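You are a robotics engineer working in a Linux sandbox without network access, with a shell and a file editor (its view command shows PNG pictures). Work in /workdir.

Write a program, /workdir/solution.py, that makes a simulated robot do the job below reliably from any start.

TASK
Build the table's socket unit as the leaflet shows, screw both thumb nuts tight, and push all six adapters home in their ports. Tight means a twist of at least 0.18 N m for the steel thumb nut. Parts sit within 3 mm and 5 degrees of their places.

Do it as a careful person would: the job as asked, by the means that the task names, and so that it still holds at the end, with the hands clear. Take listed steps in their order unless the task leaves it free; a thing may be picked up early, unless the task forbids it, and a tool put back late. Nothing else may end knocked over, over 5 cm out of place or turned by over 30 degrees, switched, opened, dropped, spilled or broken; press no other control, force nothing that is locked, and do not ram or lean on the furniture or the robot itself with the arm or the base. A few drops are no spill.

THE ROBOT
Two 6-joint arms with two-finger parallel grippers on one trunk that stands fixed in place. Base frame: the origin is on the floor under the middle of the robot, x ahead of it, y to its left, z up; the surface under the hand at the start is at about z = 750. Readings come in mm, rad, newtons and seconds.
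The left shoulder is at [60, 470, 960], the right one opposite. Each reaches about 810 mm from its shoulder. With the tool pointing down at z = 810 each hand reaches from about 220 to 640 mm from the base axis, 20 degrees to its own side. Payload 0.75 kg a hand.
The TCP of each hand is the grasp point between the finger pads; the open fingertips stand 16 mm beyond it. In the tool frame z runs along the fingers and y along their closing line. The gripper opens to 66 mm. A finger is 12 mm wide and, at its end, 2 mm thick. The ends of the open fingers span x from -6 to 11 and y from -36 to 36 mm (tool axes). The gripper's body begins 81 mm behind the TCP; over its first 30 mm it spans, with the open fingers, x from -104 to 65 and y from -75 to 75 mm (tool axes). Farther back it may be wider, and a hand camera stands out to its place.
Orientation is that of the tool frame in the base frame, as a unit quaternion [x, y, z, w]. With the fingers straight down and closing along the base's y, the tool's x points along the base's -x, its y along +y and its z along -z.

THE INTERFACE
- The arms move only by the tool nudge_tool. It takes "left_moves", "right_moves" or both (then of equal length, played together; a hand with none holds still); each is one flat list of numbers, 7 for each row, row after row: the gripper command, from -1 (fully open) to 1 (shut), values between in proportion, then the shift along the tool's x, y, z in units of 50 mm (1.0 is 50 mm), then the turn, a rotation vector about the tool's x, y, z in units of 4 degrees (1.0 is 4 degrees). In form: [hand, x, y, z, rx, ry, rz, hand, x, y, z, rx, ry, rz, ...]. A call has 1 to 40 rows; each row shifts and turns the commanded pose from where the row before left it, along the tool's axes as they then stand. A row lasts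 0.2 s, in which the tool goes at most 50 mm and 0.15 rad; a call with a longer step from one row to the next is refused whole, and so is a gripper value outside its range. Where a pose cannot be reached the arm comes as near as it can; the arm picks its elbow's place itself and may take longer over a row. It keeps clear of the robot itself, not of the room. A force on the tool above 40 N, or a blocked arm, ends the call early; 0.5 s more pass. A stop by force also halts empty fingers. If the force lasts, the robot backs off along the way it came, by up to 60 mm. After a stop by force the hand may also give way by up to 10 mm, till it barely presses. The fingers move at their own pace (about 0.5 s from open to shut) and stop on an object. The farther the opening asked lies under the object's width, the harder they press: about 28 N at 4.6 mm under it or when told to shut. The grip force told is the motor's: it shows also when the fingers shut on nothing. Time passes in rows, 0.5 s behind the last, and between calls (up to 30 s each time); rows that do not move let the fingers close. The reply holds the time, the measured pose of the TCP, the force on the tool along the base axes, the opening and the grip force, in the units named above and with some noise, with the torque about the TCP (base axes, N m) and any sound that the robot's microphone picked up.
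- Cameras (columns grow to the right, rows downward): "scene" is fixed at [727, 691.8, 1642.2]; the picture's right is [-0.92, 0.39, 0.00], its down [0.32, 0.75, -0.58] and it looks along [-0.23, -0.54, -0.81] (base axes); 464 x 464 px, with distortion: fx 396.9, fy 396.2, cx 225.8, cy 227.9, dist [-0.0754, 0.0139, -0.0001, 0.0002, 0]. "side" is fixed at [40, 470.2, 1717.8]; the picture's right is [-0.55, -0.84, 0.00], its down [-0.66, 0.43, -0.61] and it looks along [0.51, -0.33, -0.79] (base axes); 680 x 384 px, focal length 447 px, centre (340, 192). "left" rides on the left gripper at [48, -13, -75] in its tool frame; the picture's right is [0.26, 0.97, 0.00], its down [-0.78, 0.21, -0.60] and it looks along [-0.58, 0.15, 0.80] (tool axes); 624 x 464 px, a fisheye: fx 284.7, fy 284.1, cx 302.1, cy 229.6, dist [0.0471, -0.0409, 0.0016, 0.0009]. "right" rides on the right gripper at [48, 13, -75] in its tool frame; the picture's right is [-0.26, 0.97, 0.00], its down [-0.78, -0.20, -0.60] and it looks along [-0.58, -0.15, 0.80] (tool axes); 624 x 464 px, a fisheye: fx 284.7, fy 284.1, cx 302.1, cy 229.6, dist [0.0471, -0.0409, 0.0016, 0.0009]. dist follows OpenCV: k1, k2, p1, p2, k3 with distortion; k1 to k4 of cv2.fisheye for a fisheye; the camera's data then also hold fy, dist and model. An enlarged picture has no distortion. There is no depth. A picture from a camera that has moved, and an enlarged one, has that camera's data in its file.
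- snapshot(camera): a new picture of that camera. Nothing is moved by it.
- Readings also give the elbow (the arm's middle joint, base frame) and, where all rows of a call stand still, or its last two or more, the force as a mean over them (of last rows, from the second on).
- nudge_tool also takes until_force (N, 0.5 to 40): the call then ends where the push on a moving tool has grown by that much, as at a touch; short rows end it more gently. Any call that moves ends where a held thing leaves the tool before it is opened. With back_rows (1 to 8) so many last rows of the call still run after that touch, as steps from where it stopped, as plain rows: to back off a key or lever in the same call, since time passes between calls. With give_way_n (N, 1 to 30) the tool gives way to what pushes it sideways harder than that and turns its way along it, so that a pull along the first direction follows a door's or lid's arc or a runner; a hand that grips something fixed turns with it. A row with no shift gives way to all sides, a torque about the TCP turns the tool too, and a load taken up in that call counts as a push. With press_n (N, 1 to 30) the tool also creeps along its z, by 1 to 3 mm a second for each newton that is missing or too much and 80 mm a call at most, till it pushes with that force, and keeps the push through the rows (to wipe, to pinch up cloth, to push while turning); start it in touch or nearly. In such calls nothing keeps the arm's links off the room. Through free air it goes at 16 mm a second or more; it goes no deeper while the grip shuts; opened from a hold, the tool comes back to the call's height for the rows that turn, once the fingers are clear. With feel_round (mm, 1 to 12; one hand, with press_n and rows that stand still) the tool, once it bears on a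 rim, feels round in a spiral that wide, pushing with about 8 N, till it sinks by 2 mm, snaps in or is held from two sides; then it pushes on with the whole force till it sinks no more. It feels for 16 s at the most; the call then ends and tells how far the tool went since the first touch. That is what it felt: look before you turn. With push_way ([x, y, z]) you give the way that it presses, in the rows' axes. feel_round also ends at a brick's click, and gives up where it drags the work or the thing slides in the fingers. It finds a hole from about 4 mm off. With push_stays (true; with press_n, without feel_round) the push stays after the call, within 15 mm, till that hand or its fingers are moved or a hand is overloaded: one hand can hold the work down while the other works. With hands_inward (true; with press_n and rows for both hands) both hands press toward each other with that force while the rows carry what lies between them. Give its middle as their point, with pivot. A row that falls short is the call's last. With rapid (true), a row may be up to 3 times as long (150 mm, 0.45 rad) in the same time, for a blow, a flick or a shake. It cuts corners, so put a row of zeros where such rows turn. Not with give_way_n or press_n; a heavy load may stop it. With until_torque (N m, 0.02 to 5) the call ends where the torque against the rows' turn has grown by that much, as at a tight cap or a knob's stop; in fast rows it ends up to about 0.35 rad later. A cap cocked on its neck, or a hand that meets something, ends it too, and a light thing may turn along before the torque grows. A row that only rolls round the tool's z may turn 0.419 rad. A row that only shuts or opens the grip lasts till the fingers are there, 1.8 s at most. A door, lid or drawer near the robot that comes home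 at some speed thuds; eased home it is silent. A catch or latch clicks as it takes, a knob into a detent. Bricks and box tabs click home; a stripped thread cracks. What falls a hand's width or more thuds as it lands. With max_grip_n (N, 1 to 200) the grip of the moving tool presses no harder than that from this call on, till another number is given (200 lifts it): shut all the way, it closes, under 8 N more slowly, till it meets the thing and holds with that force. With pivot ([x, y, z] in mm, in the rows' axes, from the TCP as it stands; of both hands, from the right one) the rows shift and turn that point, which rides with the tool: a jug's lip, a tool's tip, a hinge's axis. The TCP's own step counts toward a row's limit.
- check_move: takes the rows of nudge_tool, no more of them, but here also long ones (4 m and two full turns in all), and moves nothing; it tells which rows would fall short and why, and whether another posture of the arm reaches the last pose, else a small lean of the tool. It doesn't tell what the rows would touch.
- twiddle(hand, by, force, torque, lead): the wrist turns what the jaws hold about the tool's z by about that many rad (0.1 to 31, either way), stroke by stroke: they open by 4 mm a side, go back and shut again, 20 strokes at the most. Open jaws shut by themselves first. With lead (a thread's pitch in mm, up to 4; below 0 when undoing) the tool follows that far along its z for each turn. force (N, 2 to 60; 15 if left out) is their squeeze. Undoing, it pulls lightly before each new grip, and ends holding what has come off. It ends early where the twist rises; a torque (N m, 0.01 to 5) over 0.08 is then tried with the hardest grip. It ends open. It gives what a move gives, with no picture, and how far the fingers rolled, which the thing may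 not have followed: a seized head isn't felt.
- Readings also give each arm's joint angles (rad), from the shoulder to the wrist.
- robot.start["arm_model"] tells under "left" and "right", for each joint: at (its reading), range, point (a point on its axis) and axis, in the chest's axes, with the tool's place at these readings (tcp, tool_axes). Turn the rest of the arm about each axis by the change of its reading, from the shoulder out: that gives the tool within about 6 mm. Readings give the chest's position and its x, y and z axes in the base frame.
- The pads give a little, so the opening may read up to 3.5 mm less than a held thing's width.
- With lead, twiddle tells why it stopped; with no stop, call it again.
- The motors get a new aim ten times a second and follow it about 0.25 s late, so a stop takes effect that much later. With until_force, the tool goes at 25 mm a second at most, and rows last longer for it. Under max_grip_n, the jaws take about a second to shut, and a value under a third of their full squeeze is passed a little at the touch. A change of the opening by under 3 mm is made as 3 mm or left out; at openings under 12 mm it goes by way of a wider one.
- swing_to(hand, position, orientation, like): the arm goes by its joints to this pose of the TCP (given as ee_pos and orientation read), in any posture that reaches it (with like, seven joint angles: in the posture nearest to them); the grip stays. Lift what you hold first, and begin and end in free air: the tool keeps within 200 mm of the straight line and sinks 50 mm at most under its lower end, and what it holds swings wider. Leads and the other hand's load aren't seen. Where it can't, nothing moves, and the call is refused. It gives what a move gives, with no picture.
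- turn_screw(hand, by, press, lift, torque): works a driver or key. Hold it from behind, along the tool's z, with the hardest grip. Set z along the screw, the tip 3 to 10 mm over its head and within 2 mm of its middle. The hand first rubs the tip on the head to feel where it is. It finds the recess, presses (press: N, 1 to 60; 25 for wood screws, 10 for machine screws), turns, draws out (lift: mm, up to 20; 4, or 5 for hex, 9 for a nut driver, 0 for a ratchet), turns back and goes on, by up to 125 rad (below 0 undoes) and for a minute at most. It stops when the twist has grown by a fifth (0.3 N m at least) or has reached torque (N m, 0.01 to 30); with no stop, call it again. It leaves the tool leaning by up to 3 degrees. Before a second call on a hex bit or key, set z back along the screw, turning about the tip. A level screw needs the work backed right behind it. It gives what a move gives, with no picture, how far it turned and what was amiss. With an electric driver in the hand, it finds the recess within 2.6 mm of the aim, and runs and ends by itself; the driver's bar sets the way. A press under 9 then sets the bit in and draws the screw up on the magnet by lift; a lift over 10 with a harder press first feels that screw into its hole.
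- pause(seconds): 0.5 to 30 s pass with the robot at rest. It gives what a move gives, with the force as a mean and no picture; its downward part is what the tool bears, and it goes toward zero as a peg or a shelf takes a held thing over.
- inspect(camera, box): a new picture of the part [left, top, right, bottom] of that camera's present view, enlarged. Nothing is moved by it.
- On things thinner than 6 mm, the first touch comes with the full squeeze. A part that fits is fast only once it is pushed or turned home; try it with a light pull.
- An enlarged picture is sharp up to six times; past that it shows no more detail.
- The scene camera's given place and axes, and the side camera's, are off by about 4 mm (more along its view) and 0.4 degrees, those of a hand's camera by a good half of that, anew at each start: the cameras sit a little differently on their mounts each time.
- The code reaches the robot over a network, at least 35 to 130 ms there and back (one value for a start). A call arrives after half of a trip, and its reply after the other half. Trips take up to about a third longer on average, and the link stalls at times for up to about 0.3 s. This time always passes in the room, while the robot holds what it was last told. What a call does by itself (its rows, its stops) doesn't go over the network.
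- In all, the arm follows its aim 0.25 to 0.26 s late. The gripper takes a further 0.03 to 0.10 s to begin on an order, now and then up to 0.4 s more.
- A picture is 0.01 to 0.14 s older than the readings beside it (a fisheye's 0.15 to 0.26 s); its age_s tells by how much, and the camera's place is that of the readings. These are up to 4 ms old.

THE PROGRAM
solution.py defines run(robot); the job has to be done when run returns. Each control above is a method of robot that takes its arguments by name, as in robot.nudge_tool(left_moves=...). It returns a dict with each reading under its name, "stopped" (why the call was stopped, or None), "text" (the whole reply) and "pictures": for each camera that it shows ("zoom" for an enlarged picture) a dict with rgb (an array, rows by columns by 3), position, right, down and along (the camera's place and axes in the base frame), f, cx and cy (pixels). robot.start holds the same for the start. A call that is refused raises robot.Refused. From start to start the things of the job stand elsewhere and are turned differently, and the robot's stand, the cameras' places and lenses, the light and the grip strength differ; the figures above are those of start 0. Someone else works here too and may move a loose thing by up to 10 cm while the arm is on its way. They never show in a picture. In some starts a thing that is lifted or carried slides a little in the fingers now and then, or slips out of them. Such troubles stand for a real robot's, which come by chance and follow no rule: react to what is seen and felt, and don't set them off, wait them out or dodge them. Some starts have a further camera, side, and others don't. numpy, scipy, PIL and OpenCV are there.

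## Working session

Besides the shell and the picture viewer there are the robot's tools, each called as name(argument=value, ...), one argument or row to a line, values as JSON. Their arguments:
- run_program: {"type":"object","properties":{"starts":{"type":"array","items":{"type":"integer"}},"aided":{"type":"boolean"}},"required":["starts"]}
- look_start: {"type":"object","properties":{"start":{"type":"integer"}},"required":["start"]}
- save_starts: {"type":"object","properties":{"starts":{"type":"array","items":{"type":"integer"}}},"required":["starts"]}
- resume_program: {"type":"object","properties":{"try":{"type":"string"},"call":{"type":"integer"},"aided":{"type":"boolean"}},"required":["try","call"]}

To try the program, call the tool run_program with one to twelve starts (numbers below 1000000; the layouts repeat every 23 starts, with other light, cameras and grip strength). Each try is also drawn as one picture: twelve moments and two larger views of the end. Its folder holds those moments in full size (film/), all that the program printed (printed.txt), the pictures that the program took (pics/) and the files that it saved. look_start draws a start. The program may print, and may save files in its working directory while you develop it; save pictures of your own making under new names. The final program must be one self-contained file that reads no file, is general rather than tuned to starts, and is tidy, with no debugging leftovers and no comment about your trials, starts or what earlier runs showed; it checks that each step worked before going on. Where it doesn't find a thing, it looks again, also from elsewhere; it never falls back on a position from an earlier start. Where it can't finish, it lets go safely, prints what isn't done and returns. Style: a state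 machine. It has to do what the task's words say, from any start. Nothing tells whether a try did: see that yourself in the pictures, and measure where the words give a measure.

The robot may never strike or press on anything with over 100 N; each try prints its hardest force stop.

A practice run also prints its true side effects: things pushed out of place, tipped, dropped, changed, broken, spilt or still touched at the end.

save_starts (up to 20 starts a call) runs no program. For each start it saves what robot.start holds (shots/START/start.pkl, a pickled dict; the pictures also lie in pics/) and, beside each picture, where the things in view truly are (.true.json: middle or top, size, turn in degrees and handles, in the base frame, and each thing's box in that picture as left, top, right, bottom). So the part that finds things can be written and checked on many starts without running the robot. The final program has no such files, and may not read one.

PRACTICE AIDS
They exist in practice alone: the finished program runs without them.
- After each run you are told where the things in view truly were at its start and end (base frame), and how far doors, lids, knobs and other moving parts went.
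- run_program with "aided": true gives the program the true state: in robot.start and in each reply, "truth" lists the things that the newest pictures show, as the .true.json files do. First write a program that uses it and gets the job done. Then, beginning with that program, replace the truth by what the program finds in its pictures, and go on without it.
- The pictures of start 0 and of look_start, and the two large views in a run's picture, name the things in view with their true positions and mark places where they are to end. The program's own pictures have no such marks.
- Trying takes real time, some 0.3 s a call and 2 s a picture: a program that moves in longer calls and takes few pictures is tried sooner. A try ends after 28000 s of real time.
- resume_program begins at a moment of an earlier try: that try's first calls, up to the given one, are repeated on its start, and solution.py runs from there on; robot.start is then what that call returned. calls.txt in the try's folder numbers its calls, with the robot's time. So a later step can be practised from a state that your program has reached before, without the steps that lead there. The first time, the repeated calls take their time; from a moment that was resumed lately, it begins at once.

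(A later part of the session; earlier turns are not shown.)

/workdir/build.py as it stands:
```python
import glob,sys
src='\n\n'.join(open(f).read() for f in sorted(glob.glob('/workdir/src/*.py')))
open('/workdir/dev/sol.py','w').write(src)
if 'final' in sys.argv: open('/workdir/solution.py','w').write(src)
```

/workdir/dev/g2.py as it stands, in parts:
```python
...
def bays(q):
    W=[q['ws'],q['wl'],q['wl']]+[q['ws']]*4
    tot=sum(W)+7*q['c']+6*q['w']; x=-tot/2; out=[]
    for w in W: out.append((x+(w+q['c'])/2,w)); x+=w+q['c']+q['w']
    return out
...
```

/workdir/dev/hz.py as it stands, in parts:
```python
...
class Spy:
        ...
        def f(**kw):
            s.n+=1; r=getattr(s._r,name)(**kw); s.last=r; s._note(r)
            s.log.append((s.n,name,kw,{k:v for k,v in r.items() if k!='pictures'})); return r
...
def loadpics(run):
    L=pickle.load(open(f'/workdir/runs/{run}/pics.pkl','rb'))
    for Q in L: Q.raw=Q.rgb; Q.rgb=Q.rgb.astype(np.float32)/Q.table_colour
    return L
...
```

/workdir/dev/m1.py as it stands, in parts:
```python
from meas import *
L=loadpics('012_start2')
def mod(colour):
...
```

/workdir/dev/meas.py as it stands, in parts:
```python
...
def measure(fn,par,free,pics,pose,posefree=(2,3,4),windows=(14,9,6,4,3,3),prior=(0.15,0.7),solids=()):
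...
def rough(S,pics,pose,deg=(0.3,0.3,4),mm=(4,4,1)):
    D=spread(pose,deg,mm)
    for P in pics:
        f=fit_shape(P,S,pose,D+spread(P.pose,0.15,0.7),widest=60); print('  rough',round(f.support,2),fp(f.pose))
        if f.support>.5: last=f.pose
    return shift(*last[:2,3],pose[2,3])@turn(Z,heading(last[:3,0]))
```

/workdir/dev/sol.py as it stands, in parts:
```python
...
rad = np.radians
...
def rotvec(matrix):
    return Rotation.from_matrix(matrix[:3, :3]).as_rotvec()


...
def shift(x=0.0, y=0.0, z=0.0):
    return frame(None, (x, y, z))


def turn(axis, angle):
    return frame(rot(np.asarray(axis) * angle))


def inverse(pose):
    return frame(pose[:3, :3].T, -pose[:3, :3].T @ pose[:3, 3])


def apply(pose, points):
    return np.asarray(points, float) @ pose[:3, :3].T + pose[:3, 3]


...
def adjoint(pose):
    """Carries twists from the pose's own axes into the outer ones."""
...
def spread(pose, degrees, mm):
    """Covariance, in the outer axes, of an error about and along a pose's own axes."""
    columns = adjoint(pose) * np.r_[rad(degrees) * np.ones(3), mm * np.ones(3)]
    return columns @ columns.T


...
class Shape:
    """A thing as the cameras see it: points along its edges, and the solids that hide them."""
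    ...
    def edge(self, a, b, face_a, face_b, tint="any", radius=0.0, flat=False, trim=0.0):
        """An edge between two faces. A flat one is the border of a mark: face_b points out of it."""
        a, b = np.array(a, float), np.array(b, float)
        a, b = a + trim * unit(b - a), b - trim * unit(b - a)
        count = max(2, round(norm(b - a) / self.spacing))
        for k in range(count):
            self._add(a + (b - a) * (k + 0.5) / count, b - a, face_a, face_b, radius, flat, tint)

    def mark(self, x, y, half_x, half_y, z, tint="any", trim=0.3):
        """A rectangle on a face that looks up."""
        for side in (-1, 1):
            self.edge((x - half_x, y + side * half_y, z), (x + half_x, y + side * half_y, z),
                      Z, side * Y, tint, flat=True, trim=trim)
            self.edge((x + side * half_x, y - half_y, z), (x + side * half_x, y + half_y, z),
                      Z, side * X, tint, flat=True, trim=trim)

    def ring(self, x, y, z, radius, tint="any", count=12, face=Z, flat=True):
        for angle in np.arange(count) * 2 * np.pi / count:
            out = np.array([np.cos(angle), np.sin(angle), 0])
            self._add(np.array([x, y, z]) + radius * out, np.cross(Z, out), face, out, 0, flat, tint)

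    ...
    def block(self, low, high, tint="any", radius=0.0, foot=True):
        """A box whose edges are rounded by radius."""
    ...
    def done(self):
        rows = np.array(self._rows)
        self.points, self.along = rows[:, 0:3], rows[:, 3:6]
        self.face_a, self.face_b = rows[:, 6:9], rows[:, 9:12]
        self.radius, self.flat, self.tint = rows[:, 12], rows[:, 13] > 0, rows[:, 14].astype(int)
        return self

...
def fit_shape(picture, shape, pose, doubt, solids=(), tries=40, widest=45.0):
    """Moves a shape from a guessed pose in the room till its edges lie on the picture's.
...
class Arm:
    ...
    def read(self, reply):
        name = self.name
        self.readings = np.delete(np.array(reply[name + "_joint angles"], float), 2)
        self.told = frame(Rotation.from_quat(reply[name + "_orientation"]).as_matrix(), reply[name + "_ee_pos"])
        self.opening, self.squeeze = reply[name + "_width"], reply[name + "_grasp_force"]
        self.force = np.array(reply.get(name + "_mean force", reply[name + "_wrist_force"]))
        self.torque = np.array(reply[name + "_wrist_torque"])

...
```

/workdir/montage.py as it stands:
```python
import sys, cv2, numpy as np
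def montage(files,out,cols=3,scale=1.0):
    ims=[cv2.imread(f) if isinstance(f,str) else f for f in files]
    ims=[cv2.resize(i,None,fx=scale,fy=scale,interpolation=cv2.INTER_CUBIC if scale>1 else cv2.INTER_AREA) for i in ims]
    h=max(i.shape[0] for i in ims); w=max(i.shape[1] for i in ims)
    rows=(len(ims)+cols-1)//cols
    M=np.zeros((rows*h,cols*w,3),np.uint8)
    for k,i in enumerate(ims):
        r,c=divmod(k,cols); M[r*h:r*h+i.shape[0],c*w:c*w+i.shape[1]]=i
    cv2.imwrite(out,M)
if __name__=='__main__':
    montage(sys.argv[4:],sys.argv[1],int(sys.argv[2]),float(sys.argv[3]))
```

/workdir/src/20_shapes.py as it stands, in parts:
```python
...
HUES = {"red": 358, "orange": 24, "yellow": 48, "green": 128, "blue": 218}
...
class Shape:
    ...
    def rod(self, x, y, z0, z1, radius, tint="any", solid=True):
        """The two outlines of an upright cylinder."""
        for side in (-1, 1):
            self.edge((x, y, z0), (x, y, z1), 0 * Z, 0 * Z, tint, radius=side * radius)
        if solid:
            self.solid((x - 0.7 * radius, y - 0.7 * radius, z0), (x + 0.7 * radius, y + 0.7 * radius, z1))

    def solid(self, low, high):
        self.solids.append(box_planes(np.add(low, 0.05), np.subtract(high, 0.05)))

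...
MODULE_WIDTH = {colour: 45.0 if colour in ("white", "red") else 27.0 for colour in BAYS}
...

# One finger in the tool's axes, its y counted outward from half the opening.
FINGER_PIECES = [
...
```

View /workdir/v/m.png

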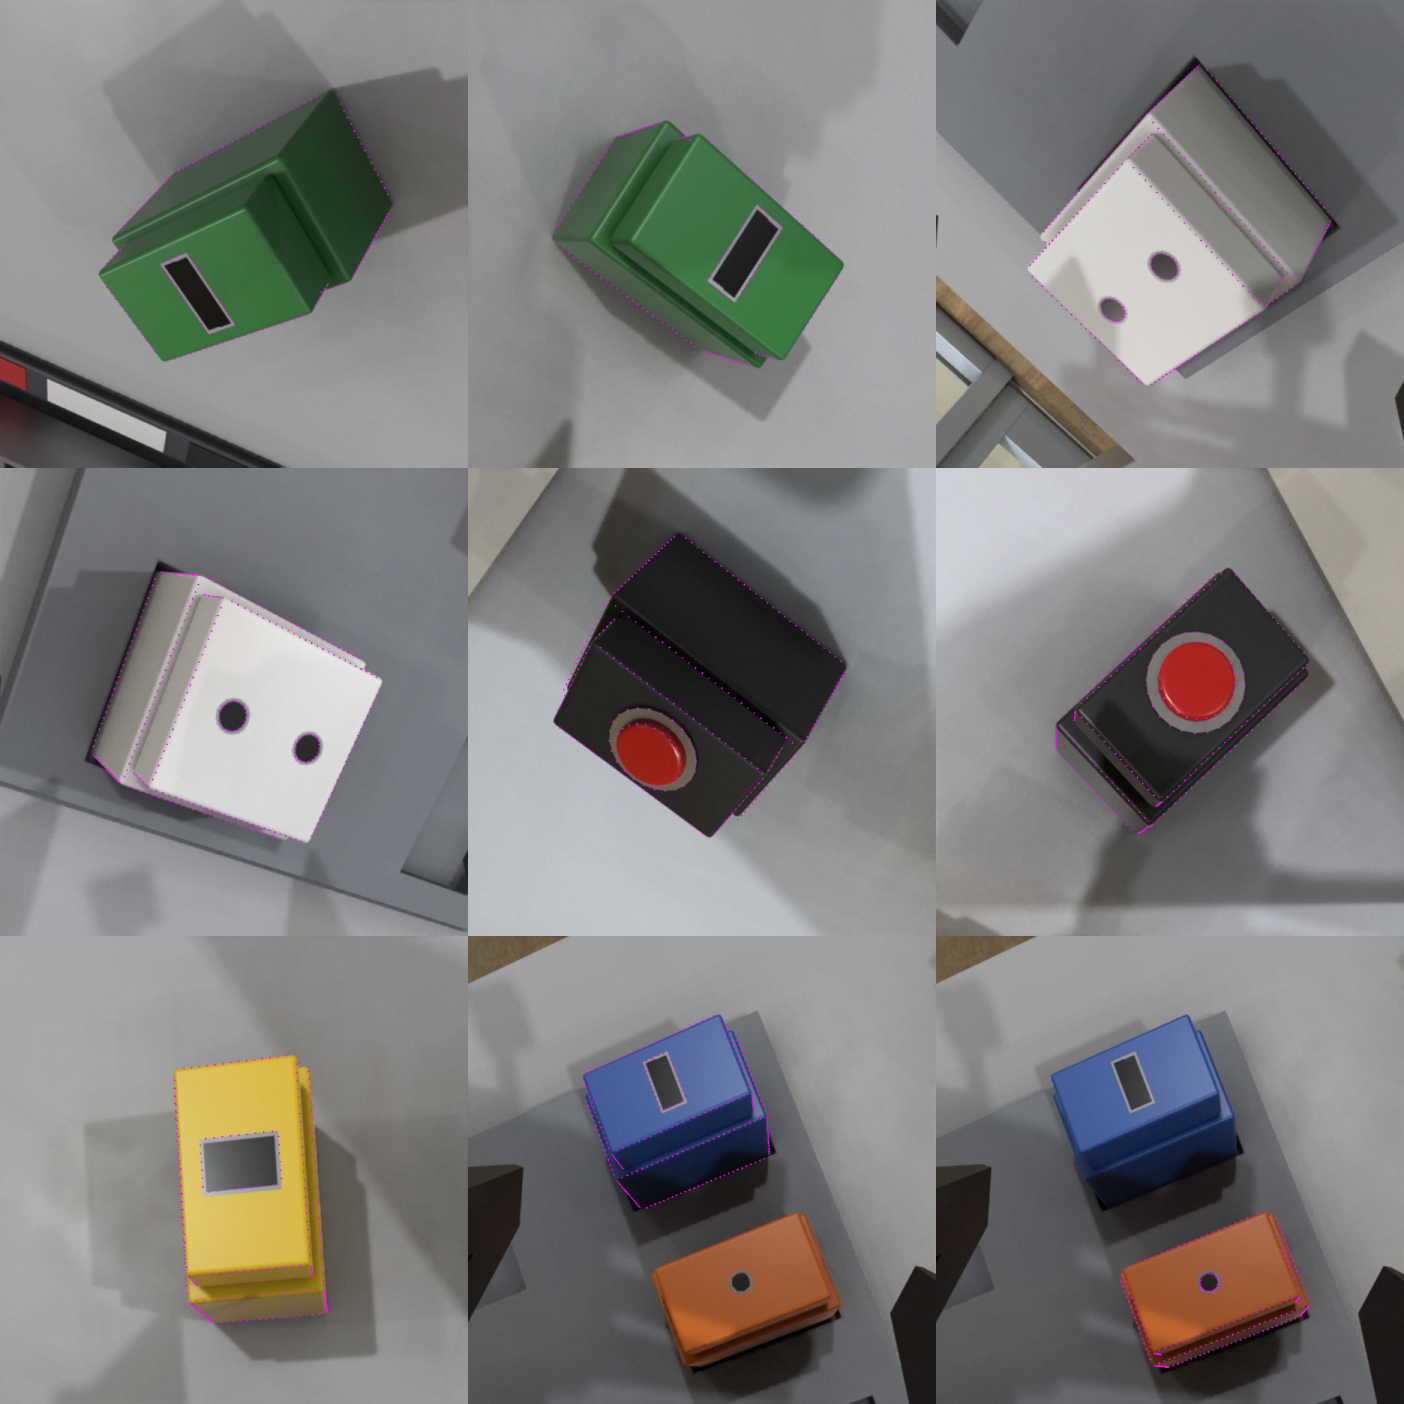

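```bash
cd /workdir/dev; cat > m2.py <<'E'
from meas import *
L=loadpics('012_start2')
ims=[]
def band(s,w,d,z0,z1,r,tint):
    for z,sg in((z0,1),(z1,-1)):
        for sd in(-1,1):
            s.edge((-w/2+r,sd*d/2,z),(w/2-r,sd*d/2,z),sd*Y,sg*Z,tint,flat=True); s.edge((sd*w/2,-d/2+r,z),(sd*w/2,d/2-r,z),sd*X,sg*Z,tint,flat=True)
def ad(col,pins=False):
    def fn(p):
        s=Shape(1.2); s.block((-p['w']/2,-p['d']/2,p['z0']),(p['w']/2,p['d']/2,p['H']),col,p['r']); band(s,p['w'],p['d'],p['b0'],p['b1'],p['r'],col)
        if pins:
            for x in(-1,1): s.rod(x*p['px'],0,-16,-1,p['pr']); s.edge((x*p['px']-.4,0,-p['pl']),(x*p['px']+.4,0,-p['pl']),Y,-Z,flat=True); s.edge((x*p['px']-.4,0,-p['pl']),(x*p['px']+.4,0,-p['pl']),-Y,-Z,flat=True)
        return s.done()
    return fn
for col,ids,c,size,cz in [('blue',[28,29,30],(483,-167),(18,9,49),790),('orange',[31,32,33],(538,-164),(16,12,50),786),('green',[34,35,36],(542,-254),(21,11,59),795),('yellow',[37,38,39],(592,-252),(19,17,53),788)]:
    H=cz+size[2]/2-776; par=dict(w=size[0]-1,d=size[1]-1,z0=0,H=H,r=2.5,b0=H*.75-1,b1=H*.75+1); fn=ad(col); pics=[L[i] for i in ids]
    pose=rough(fn(par),pics,shift(*c,776)@turn(Z,rad(-88))); par,pose,im=measure(fn,par,'w d z0 H r b0 b1'.split(),pics,pose); ims+=im[2:]
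fn=ad('red',True); par=dict(w=35,d=21,z0=0,H=42,r=3,b0=31,b1=33,px=9.5,pr=2,pl=19); pics=[L[i] for i in(20,21,22,23)]
best=[]
for s in(1,-1):
  for yaw in(60,150):
    pose=shift(378,33,761)@turn(Z,rad(yaw))@turn(X,s*np.pi/2)@shift(z=-11.5); f=fit_shape(pics[1],fn(par),pose,spread(pose,3,4),widest=60); best.append((f.support,f.pose)); print(s,yaw,f.support)
pose=max(best,key=lambda b:b[0])[1]
par,pose,im=measure(fn,par,'w d H r b0 b1 px pr pl'.split(),pics,pose,posefree=range(6)); ims+=im[:2]; print(apply(pose,(0,0,11.5)),pose[:3,:3])
def nut(p):
    s=Shape(1.2); s.rod(0,0,p['h0']+1.5,p['H']-1.5,p['R']); s.rod(0,0,0.5,p['h0']-.5,p['r']); s.ring(0,0,p['H'],p['b'],'dark',20); s.ring(0,0,p['H']-.5,p['R']-.5,'any',36,flat=False); s.ring(0,0,p['h0']+.5,p['R']-.5,'any',36,-Z,False); s.ring(0,0,0,p['r'],'any',24,-Z,False)
    return s.done()
par=dict(h0=6,H=16,R=12.7,r=7.5,b=3.2); pics=[L[26],L[27]]; pose=rough(nut(par),pics,shift(407,-255,758)); par,pose,im=measure(nut,par,['R','b','H'],pics,pose,posefree=(3,4)); ims+=im[:1]
par=dict(h0=6,H=16,R=12.7,r=7.5,b=3.2); pics=[L[24],L[25]]; best=[]
for yaw in range(0,360,30):
    pose=shift(454,-317,763)@turn(Z,rad(yaw))@turn(X,np.pi/2)@shift(z=-8); f=fit_shape(pics[1],nut(par),pose,spread(pose,8,3),widest=60); best.append((f.support,f.pose))
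pose=max(best,key=lambda b:b[0])[1]; par,pose,im=measure(nut,par,['R','r','h0','H'],pics,pose,posefree=(0,1,3,4,5)); ims+=im; print(pose[:3,2])
def hood(p):
    s=Shape(1.5); s.block((-156.6,-p['W'],p['H']-p['t']),(-100,p['W'],p['H'])); s.block((-156.6,-p['W'],0),(-100,-p['W']+p['s'],p['H']-p['t']));s.block((-156.6,p['W']-p['s'],0),(-100,p['W'],p['H']-p['t']))
    s.ring(-p['hx'],0,p['H'],p['hr'],'any',20); s.mark(-p['wx'],0,p['ww'],p['wd'],p['H']); return s.done()
par=dict(W=29.5,H=20.6,t=3,s=2.5,hx=142.7,hr=4,wx=110.7,ww=12.5,wd=20.5); pics=[L[17],L[18],L[19]]; pose=shift(613,101,750)@turn(Z,rad(-88)); pose=rough(hood(par),pics,pose,(.3,.3,1),(3,3,1)); par,pose,im=measure(hood,par,list(par),pics,pose,posefree=(2,3,4,5)); ims+=im
montage(ims,'/workdir/v/m.png',4,0.6)
E
python3 m2.py | grep -v rough
```

```text
{'w': 18.17, 'd': 5.58, 'z0': -2.06, 'H': 38.13, 'r': 3.83, 'b0': 27.03, 'b1': 28.76} [ 479.  -167.9  776. ] r[  0.     0.   -88.39] res [0.3  0.76 0.15]
{'w': 14.8, 'd': 11.38, 'z0': 0.74, 'H': 36.43, 'r': 2.87, 'b0': 26.29, 'b1': 27.96} [ 534.5 -172.8  776. ] r[ -0.     0.   -87.25] res [0.52 0.14 0.25]
{'w': 20.01, 'd': 10.44, 'z0': 2.4, 'H': 46.38, 'r': 2.69, 'b0': 36.67, 'b1': 38.35} [ 534.4 -253.2  776. ] r[ -0.     0.   -88.02] res [0.37 0.13 0.23]
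{'w': 18.18, 'd': 16.28, 'z0': 1.75, 'H': 40.69, 'r': 3.05, 'b0': 29.67, 'b1': 31.24} [ 586.8 -260.1  776. ] r[  0.    -0.   -87.84] res [1.38 0.54 0.22]
1 60 0.47276735378035206
1 150 0.1629181689167168
-1 60 0.41872872466216143
-1 150 0.2025289531585776
{'w': 35.96, 'd': 22.08, 'H': 42.37, 'r': 2.36, 'b0': 30.62, 'b1': 32.3, 'px': 9.04, 'pr': 1.68, 'pl': 17.95} [365.   38.3 757.2] r[80.6  45.17 47.47] res [0.31 0.44 0.72 0.84]
[374.86  32.48 757.44] [[ 0.51 -0.03  0.86]
 [ 0.86 -0.01 -0.51]
 [ 0.02  1.    0.02]]
{'R': 12.71, 'b': 3.18, 'H': 14.91} [ 403.  -255.2  758. ] r[-0.    0.    0.58] res [0.94 0.61]
{'R': 12.55, 'r': 7.62, 'h0': 5.42, 'H': 15.68} [ 450.5 -319.6  763.4] r[   3.86 -129.63 -120.31] res [0.74 0.6 ]
[-0.07  0.99 -0.07]
{'W': 29.58, 'H': 20.83, 't': 4.62, 's': 2.21, 'hx': 142.52, 'hr': 4.0, 'wx': 110.3, 'ww': 12.56, 'wd': 20.39} [611.8  99.2 748.1] r[ -0.    -0.   -88.43] res [0.4  0.48 0.28]
```

View /workdir/v/m.png

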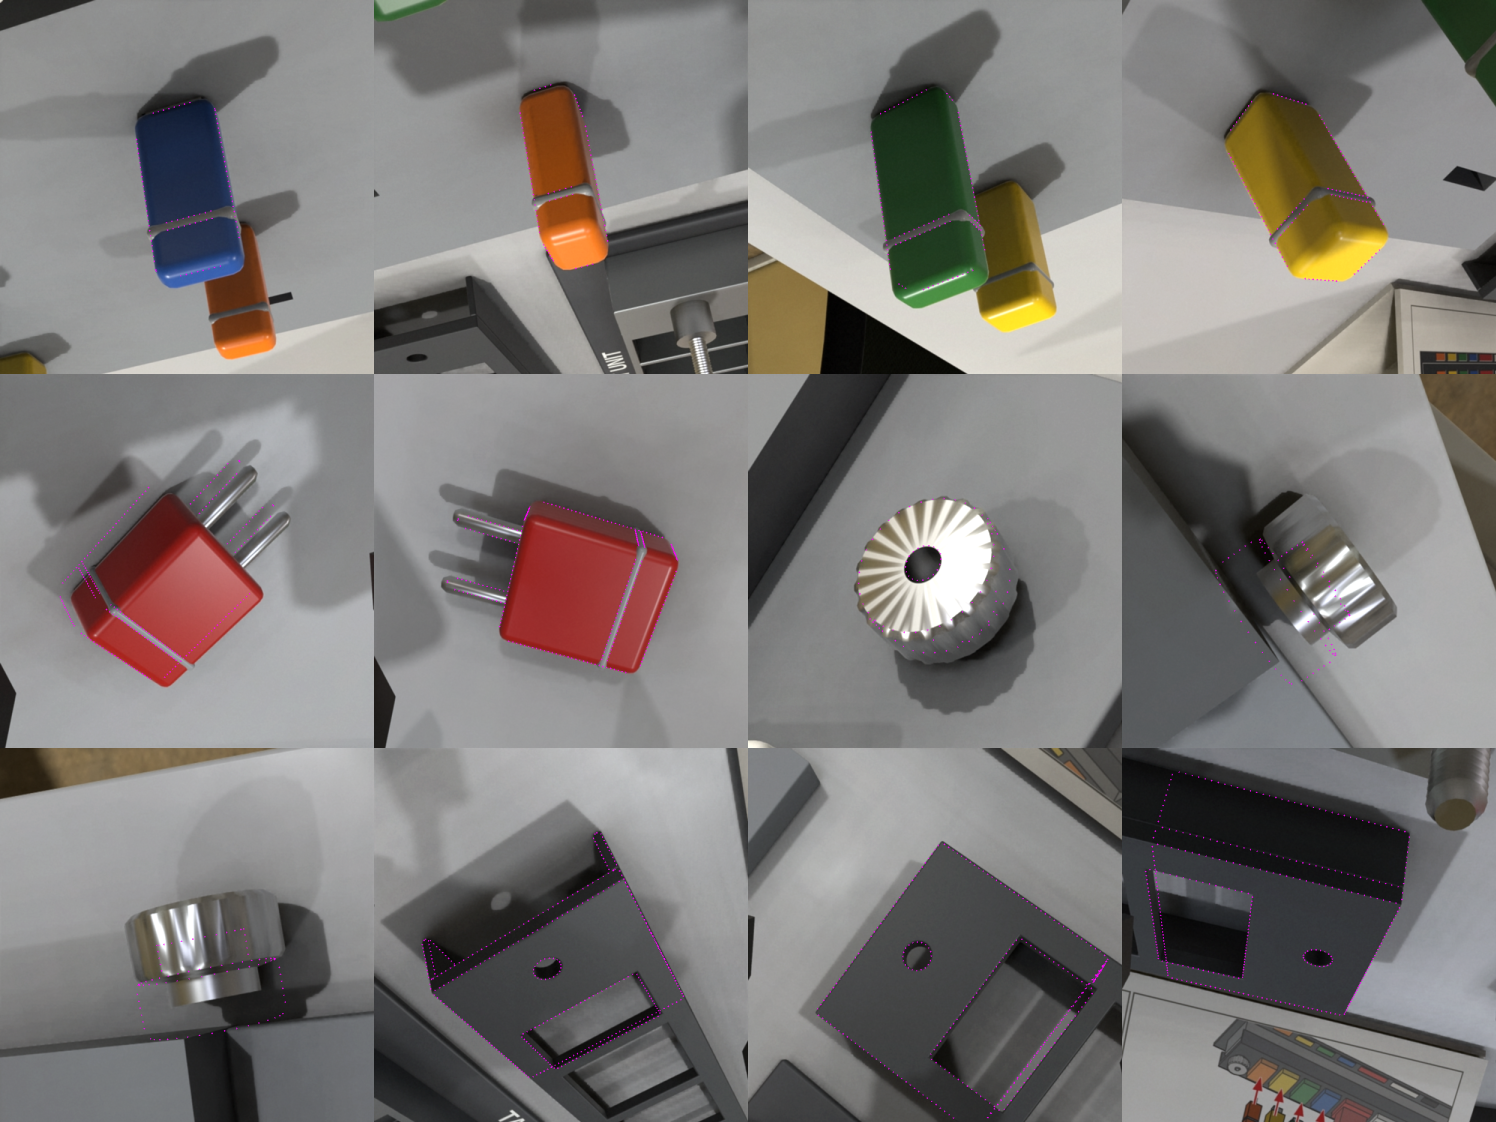

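```bash
cd /workdir/dev; python3 - <<'E'
s=open('../src/20_shapes.py').read()
s=s.replace('''    def solid(self, low, high):''','''    def band(self, width, depth, z0, z1, radius, tint):
        """A stripe round an upright box of that tint."""
        x, y = width / 2, depth / 2
        for (z, out), side in itertools.product(((z0, Z), (z1, -Z)), (-1, 1)):
            self.edge((radius - x, side * y, z), (x - radius, side * y, z), side * Y, out, tint, flat=True)
            self.edge((side * x, radius - y, z), (side * x, y - radius, z), side * X, out, tint, flat=True)

    def solid(self, low, high):''')
s=s.replace('''# One finger in''','''# A module's axes: origin in the middle of its foot, x along the row of bays.
MODULE_DEPTH, SHOULDER, MODULE_TOP, HEAD_DEPTH = 45.0, 30.0, 42.0, 39.0
PORTS = {"blue": (6.9, 3.5), "green": (8.3, 3.4), "yellow": (7.2, 5.0)}
PIN_X = 9.5


def tint_of(colour):
    return colour if colour in HUES else "any"


def module_shape(colour):
    shape, x, y = Shape(1.5), MODULE_WIDTH[colour] / 2, MODULE_DEPTH / 2
    shape.block((-x, -y, 0), (x, y, SHOULDER), tint_of(colour), 1.0)
    shape.block((2 - x, -HEAD_DEPTH / 2, SHOULDER - 2), (x - 2, HEAD_DEPTH / 2, MODULE_TOP), tint_of(colour), 1.0, False)
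    if colour in PORTS:
        shape.mark(0, 0, *PORTS[colour], MODULE_TOP)
    elif colour == "orange":
        shape.ring(0, 0, MODULE_TOP, 2.25, "dark")
    elif colour == "black":
        shape.ring(0, 0, MODULE_TOP + 0.3, 9.1, count=24)
        shape.ring(0, 0, MODULE_TOP + 2.2, 6.9, "red", 24)
    else:
        for side in (-1, 1):
            shape.ring(side * PIN_X, 0, MODULE_TOP, 2.9, "dark", 16)
    return shape.done()


# A plug's axes: origin in the middle of the face that meets the module, z up its body.
Plug = namedtuple("Plug", "width depth height tip")
PLUGS = {"white": Plug(35.5, 21.6, 42, 19), "red": Plug(35.5, 21.6, 42, 19), "blue": Plug(17.5, 8.3, 38, 11),
         "green": Plug(20.2, 10.4, 48, 11), "yellow": Plug(18.2, 16.3, 40, 13), "orange": Plug(15.0, 11.3, 36, 14)}
CHARGERS = ("white", "red")


def plug_shape(colour):
    shape, (width, depth, height, tip) = Shape(1.3), PLUGS[colour]
    shape.block((-width / 2, -depth / 2, 0), (width / 2, depth / 2, height), tint_of(colour), 2.6)
    shape.band(width, depth, 0.75 * height - 0.85, 0.75 * height + 0.85, 2.6, tint_of(colour))
    if colour in CHARGERS:
        for side in (-1, 1):
            shape.rod(side * PIN_X, 0, 2.5 - tip, -1, 1.9)
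    return shape.done()


# One finger in''')
open('../src/20_shapes.py','w').write(s)
E
cd ..; python3 build.py; cd dev; cat > c1.py <<'E'
from meas import *
L=loadpics('012_start2'); rig=pickle.load(open('../runs/011_start2/ck/0037.pkl','rb'))
items=[(module_shape('green'),[0,1,2],(383,207,750),-134),(module_shape('white'),[3,4,5],(420,445,755),-90),(module_shape('red'),[6],(510,355,755),-90),(module_shape('black'),[7,8,9],(751,377,750),-169),(module_shape('yellow'),[10,11],(722,457,750),-62),(module_shape('blue'),[12,13],(600,460,755),-90),
 (plug_shape('blue'),[28,29,30],(483,-167,776),-88),(plug_shape('orange'),[31,32,33],(538,-164,775),-88),(plug_shape('green'),[34,35,36],(542,-254,776),-88),(plug_shape('yellow'),[37,38,39],(592,-252,774.5),-88),(plug_shape('red'),[20,21,22,23],None,0)]
obs=[]
for S,ids,c,yaw in items:
    pose=shift(*c)@turn(Z,rad(yaw)) if c else shift(378,33,761)@turn(Z,rad(60))@turn(X,np.pi/2)@shift(z=-11.5)
    for i in ids:
        P=L[i]; f=fit_shape(P,S,pose,spread(pose,1.0,5),widest=70,tries=150); f=fit_shape(P,S,f.pose,spread(f.pose,1.0,2))
        print(i,P.tag,'%.2f'%f.support,'q',P.readings,'err',f.pose[:3,3]-pose[:3,3],np.degrees(rotvec(f.pose@inverse(pose)))); obs.append((P.arm.name,P.readings,P.told_pose,inverse(P.pose)@f.pose,pose,f.support,adjoint(P.pose).T@f.evidence@adjoint(P.pose)))
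pickle.dump(obs,open('c1.pkl','wb'))
E
python3 c1.py
```

```text
0 green 0.63 q [0.59 0.1  2.31 0.48 0.36 0.15] err [-1.11 -0.53 -0.77] [ 0.19  1.15 -0.81]
1 green 0.73 q [0.38 0.62 1.46 0.54 1.4  1.42] err [-1.29 -0.46 -0.25] [-0.29 -0.33 -0.76]
2 green 0.82 q [ 0.96  0.76  1.29 -0.37  1.54  2.36] err [-1.07 -0.78 -0.15] [-0.91  0.04 -1.51]
3 white 0.72 q [ 0.4   0.24  2.06 -0.49  0.93  2.78] err [ 1.18  1.35 -1.75] [ 1.66 -0.41 -0.51]
4 white 0.85 q [-0.24  0.06  2.3   0.7   0.59  2.58] err [ 1.17 -0.   -0.07] [ 0.2   0.06 -0.15]
5 white 0.55 q [ 0.47  0.04  2.52 -1.13  0.56  2.01] err [ 4.08  1.13 -1.65] [ 1.19 -1.52 -1.54]
6 red 0.81 q [ 0.38  0.25  2.05 -0.37  0.5   1.71] err [ 0.73 -1.42 -1.63] [ 0.28  0.71 -0.21]
7 black 0.91 q [0.07 0.93 0.84 0.24 0.98 0.44] err [ 0.29 -4.28 -2.14] [-0.62  1.46 -0.72]
8 black 0.85 q [-0.05  1.05  0.64  0.57  1.06  2.1 ] err [ 3.   -7.31  0.81] [-5.39 -1.95  0.15]
9 black 0.82 q [-0.08  0.95  0.93  0.63  0.92 -1.17] err [ 0.2  -2.9  -1.89] [ 0.2   0.57 -0.18]
10 yellow 0.88 q [-0.11  0.82  1.06  0.29  0.88 -1.52] err [ 0.41 -2.44 -1.41] [-0.08 -0.03  0.08]
11 yellow 0.81 q [ 0.17  0.81  1.17 -0.63  0.77 -2.47] err [ 0.31 -2.99 -0.94] [ 0.3  -0.22 -0.33]
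12 blueorange 0.79 q [-0.2   0.67  1.33  0.55  1.09 -2.5 ] err [ 1.36 -3.13 -1.45] [-1.65 -0.09 -0.52]
13 blueorange 0.88 q [ 0.35  0.86  1.06 -0.62  1.42 -1.75] err [ 1.47 -2.02 -1.19] [ 0.08  0.16 -0.4 ]
28 blueA 0.92 q [ 0.4   0.73  1.16  0.39  1.39 -1.09] err [-2.38 -5.07  3.87] [0.9  0.12 0.33]
29 blueA 0.66 q [ 0.94  0.94  0.85 -0.65  1.64 -1.57] err [-2.88  0.38  5.14] [-0.37 -0.26  1.26]
30 blueA 0.81 q [ 0.91  0.39  1.9  -0.89  0.6   1.52] err [-3.28  0.37 -1.01] [0.42 1.88 0.27]
31 orangeA 0.93 q [ 0.72  0.51  1.56 -0.35  0.7   1.64] err [-5.65 -0.23  4.53] [-0.87 -2.15 -0.53]
32 orangeA 0.87 q [0.34 0.79 1.08 0.55 1.22 2.14] err [ 0.02 -4.23  6.28] [ 0.73  1.33 -0.31]
33 orangeA 0.91 q [ 0.29  0.65  1.43  0.67  0.98 -1.68] err [-3.25 -7.34  1.13] [ 1.35 -0.02  1.12]
34 greenA 0.56 q [ 0.2   0.72  1.16  0.39  1.36 -1.02] err [-3.07 -3.15 -2.35] [-0.26  0.3  -1.1 ]
35 greenA 0.61 q [ 0.75  0.83  1.05 -0.69  1.48 -1.65] err [-3.88 -0.14  6.8 ] [-0.75 -0.11  0.7 ]
36 greenA 0.81 q [ 0.72  0.41  1.82 -0.84  0.68  1.53] err [-5.97  0.    1.03] [-0.43 -1.06 -0.6 ]
37 yellowA 0.91 q [ 0.55  0.55  1.49 -0.39  0.75  1.74] err [-4.63 -0.66  3.32] [-1.25 -1.41  0.27]
38 yellowA 0.89 q [0.16 0.77 1.11 0.55 1.16 2.21] err [-1.2  -4.64  4.66] [ 0.83  0.92 -0.05]
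39 yellowA 0.90 q [ 0.09  0.64  1.49  0.8   0.94 -1.32] err [-3.88 -5.26  0.96] [ 1.91 -1.4   0.54]
20 charger 0.93 q [0.93 0.62 1.48 0.33 0.67 0.09] err [-3.76  0.55  0.92] [-1.01 -0.28 -1.04]
21 charger 0.70 q [1.01 1.04 0.57 0.01 1.43 2.55] err [-2.44 -0.43 -1.03] [ 0.55 -2.06 -0.06]
22 charger 0.82 q [ 1.35  1.01  0.89 -0.74  1.28  2.21] err [-3.35  1.35  1.06] [0.97 0.79 0.2 ]
23 charger 0.92 q [ 0.81  0.93  0.9   0.41  1.24 -2.45] err [-1.69 -0.07 -1.11] [-0.74 -1.49 -0.86]
```

```bash
cd /workdir/dev; cat > m3.py <<'E'
from meas import *
L=loadpics('012_start2'); ims=[]
def ad(col,pins=False):
    def fn(p):
        s=Shape(1.2); s.block((-p['w']/2,-p['d']/2,0),(p['w']/2,p['d']/2,p['H']),col,p['r']); s.band(p['w']+.3,p['d']+.3,p['b0'],p['b1'],p['r'],col)
        if pins:
            for x in(-1,1): s.rod(x*p['px'],0,-16,-1,p['pr']); s.edge((x*p['px']-.4,0,-p['pl']),(x*p['px']+.4,0,-p['pl']),Y,-Z,flat=True); s.edge((x*p['px']-.4,0,-p['pl']),(x*p['px']+.4,0,-p['pl']),-Y,-Z,flat=True)
        return s.done()
    return fn
W=(40,30,20,14,9,6,4,3,3)
for col,ids,c,size,H in [('blue',[28,29,30],(480,-167),(18,9,49),38),('orange',[31,32,33],(535,-164),(16,12,50),36),('green',[34,35,36],(539,-254),(21,11,59),48),('yellow',[37,38,39],(589,-252),(19,17,53),40)]:
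    par=dict(w=size[0],d=size[1],H=H,r=2.8,b0=H*.75-1,b1=H*.75+1); fn=ad(col); pics=[L[i] for i in ids]
    par,pose,im=measure(fn,par,'w d H r b0 b1'.split(),pics,shift(*c,776)@turn(Z,rad(-88)),posefree=(2,3,4,5),windows=W); ims+=im[:1]+im[2:]
fn=ad('red',True); par=dict(w=36,d=22,H=42,r=2.5,b0=31,b1=33,px=9.5,pr=2,pl=19); pics=[L[i] for i in(20,21,22,23)]
pose=shift(375,33,761)@turn(Z,rad(60))@turn(X,np.pi/2)@shift(z=-11.5)
par,pose,im=measure(fn,par,'w d H r b0 b1 px pr pl'.split(),pics,pose,posefree=range(6),windows=W); ims+=im[::2]; print(apply(pose,(0,0,11.5)))
def nut(p):
    s=Shape(1.2); s.rod(0,0,p['h0']+1.5,p['H']-1.5,p['R']); s.rod(0,0,0.5,p['h0']-.5,p['r']); s.ring(0,0,p['H'],p['b'],'dark',20); s.ring(0,0,p['H']-.5,p['R']-.5,'any',36,flat=False); s.ring(0,0,p['h0']+.5,p['R']-.5,'any',36,-Z,False); s.ring(0,0,0,p['r'],'any',24,-Z,False)
    return s.done()
par=dict(h0=5,H=16,R=12.7,r=7.5,b=3.2); pics=[L[24],L[25]]
pose=shift(451,-317,763)@turn(Z,rad(6))@turn(X,np.pi/2)@shift(z=-8)
par,pose,im=measure(nut,par,['R','r','h0','H'],pics,pose,posefree=(0,1,3,4,5),windows=W); ims+=im; print(pose[:3,2])
def mod(p):
    s=Shape(1.5); w=p['w']/2
    s.block((-w,-p['d']/2,0),(w,p['d']/2,p['hb']),'green',p['r']); s.block((-p['hw']/2,-p['hd']/2,p['hb']-2),(p['hw']/2,p['hd']/2,p['H']),'green',p['r'],foot=False); s.mark(0,0,8.3,3.4,p['H']); return s.done()
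measure(mod,dict(w=27,d=45,hb=30,hw=23,hd=39,H=42,r=1.3),'hb hw hd r'.split(),L[:3],shift(382,206.5,750)@turn(Z,rad(-134.8)),posefree=(2,3,4,5),prior=(.3,2))
montage(ims,'/workdir/v/m.png',4,0.6)
E
python3 m3.py | grep -v rough
```

```text
{'w': 17.73, 'd': 8.38, 'H': 40.71, 'r': 3.32, 'b0': 28.89, 'b1': 30.61} [ 480.4 -167.8  773.8] r[  0.    -0.   -88.15] res [0.48 0.53 0.15]
{'w': 15.92, 'd': 11.97, 'H': 36.35, 'r': 3.03, 'b0': 26.31, 'b1': 27.93} [ 535.7 -166.5  773.2] r[ -0.    -0.   -88.08] res [0.26 0.37 0.28]
{'w': 20.41, 'd': 9.62, 'H': 49.8, 'r': 1.76, 'b0': 35.21, 'b1': 36.99} [ 539.1 -255.9  773.6] r[  0.    -0.   -89.24] res [0.44 0.81 0.5 ]
{'w': 18.78, 'd': 16.7, 'H': 40.33, 'r': 2.59, 'b0': 29.0, 'b1': 30.61} [ 589.6 -254.7  773.3] r[ -0.    -0.   -88.05] res [0.27 0.3  0.23]
{'w': 35.79, 'd': 21.97, 'H': 41.74, 'r': 2.87, 'b0': 29.83, 'b1': 31.51, 'px': 9.73, 'pr': 0.47, 'pl': 19.14} [366.   39.2 760.7] r[81.42 46.5  46.02] res [0.47 0.41 0.48 0.31]
[375.86  33.32 760.63]
{'R': 13.27, 'r': 7.96, 'h0': 4.44, 'H': 16.46} [ 449.2 -309.8  762.2] r[90.58  4.79  4.73] res [0.46 0.44]
[ 0.11 -0.99 -0.01]
{'hb': 30.09, 'hw': 23.05, 'hd': 39.05, 'r': 1.97} [381.7 206.3 751.9] r[  -0.     -0.   -134.83] res [0.2  0.25 0.26]
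```

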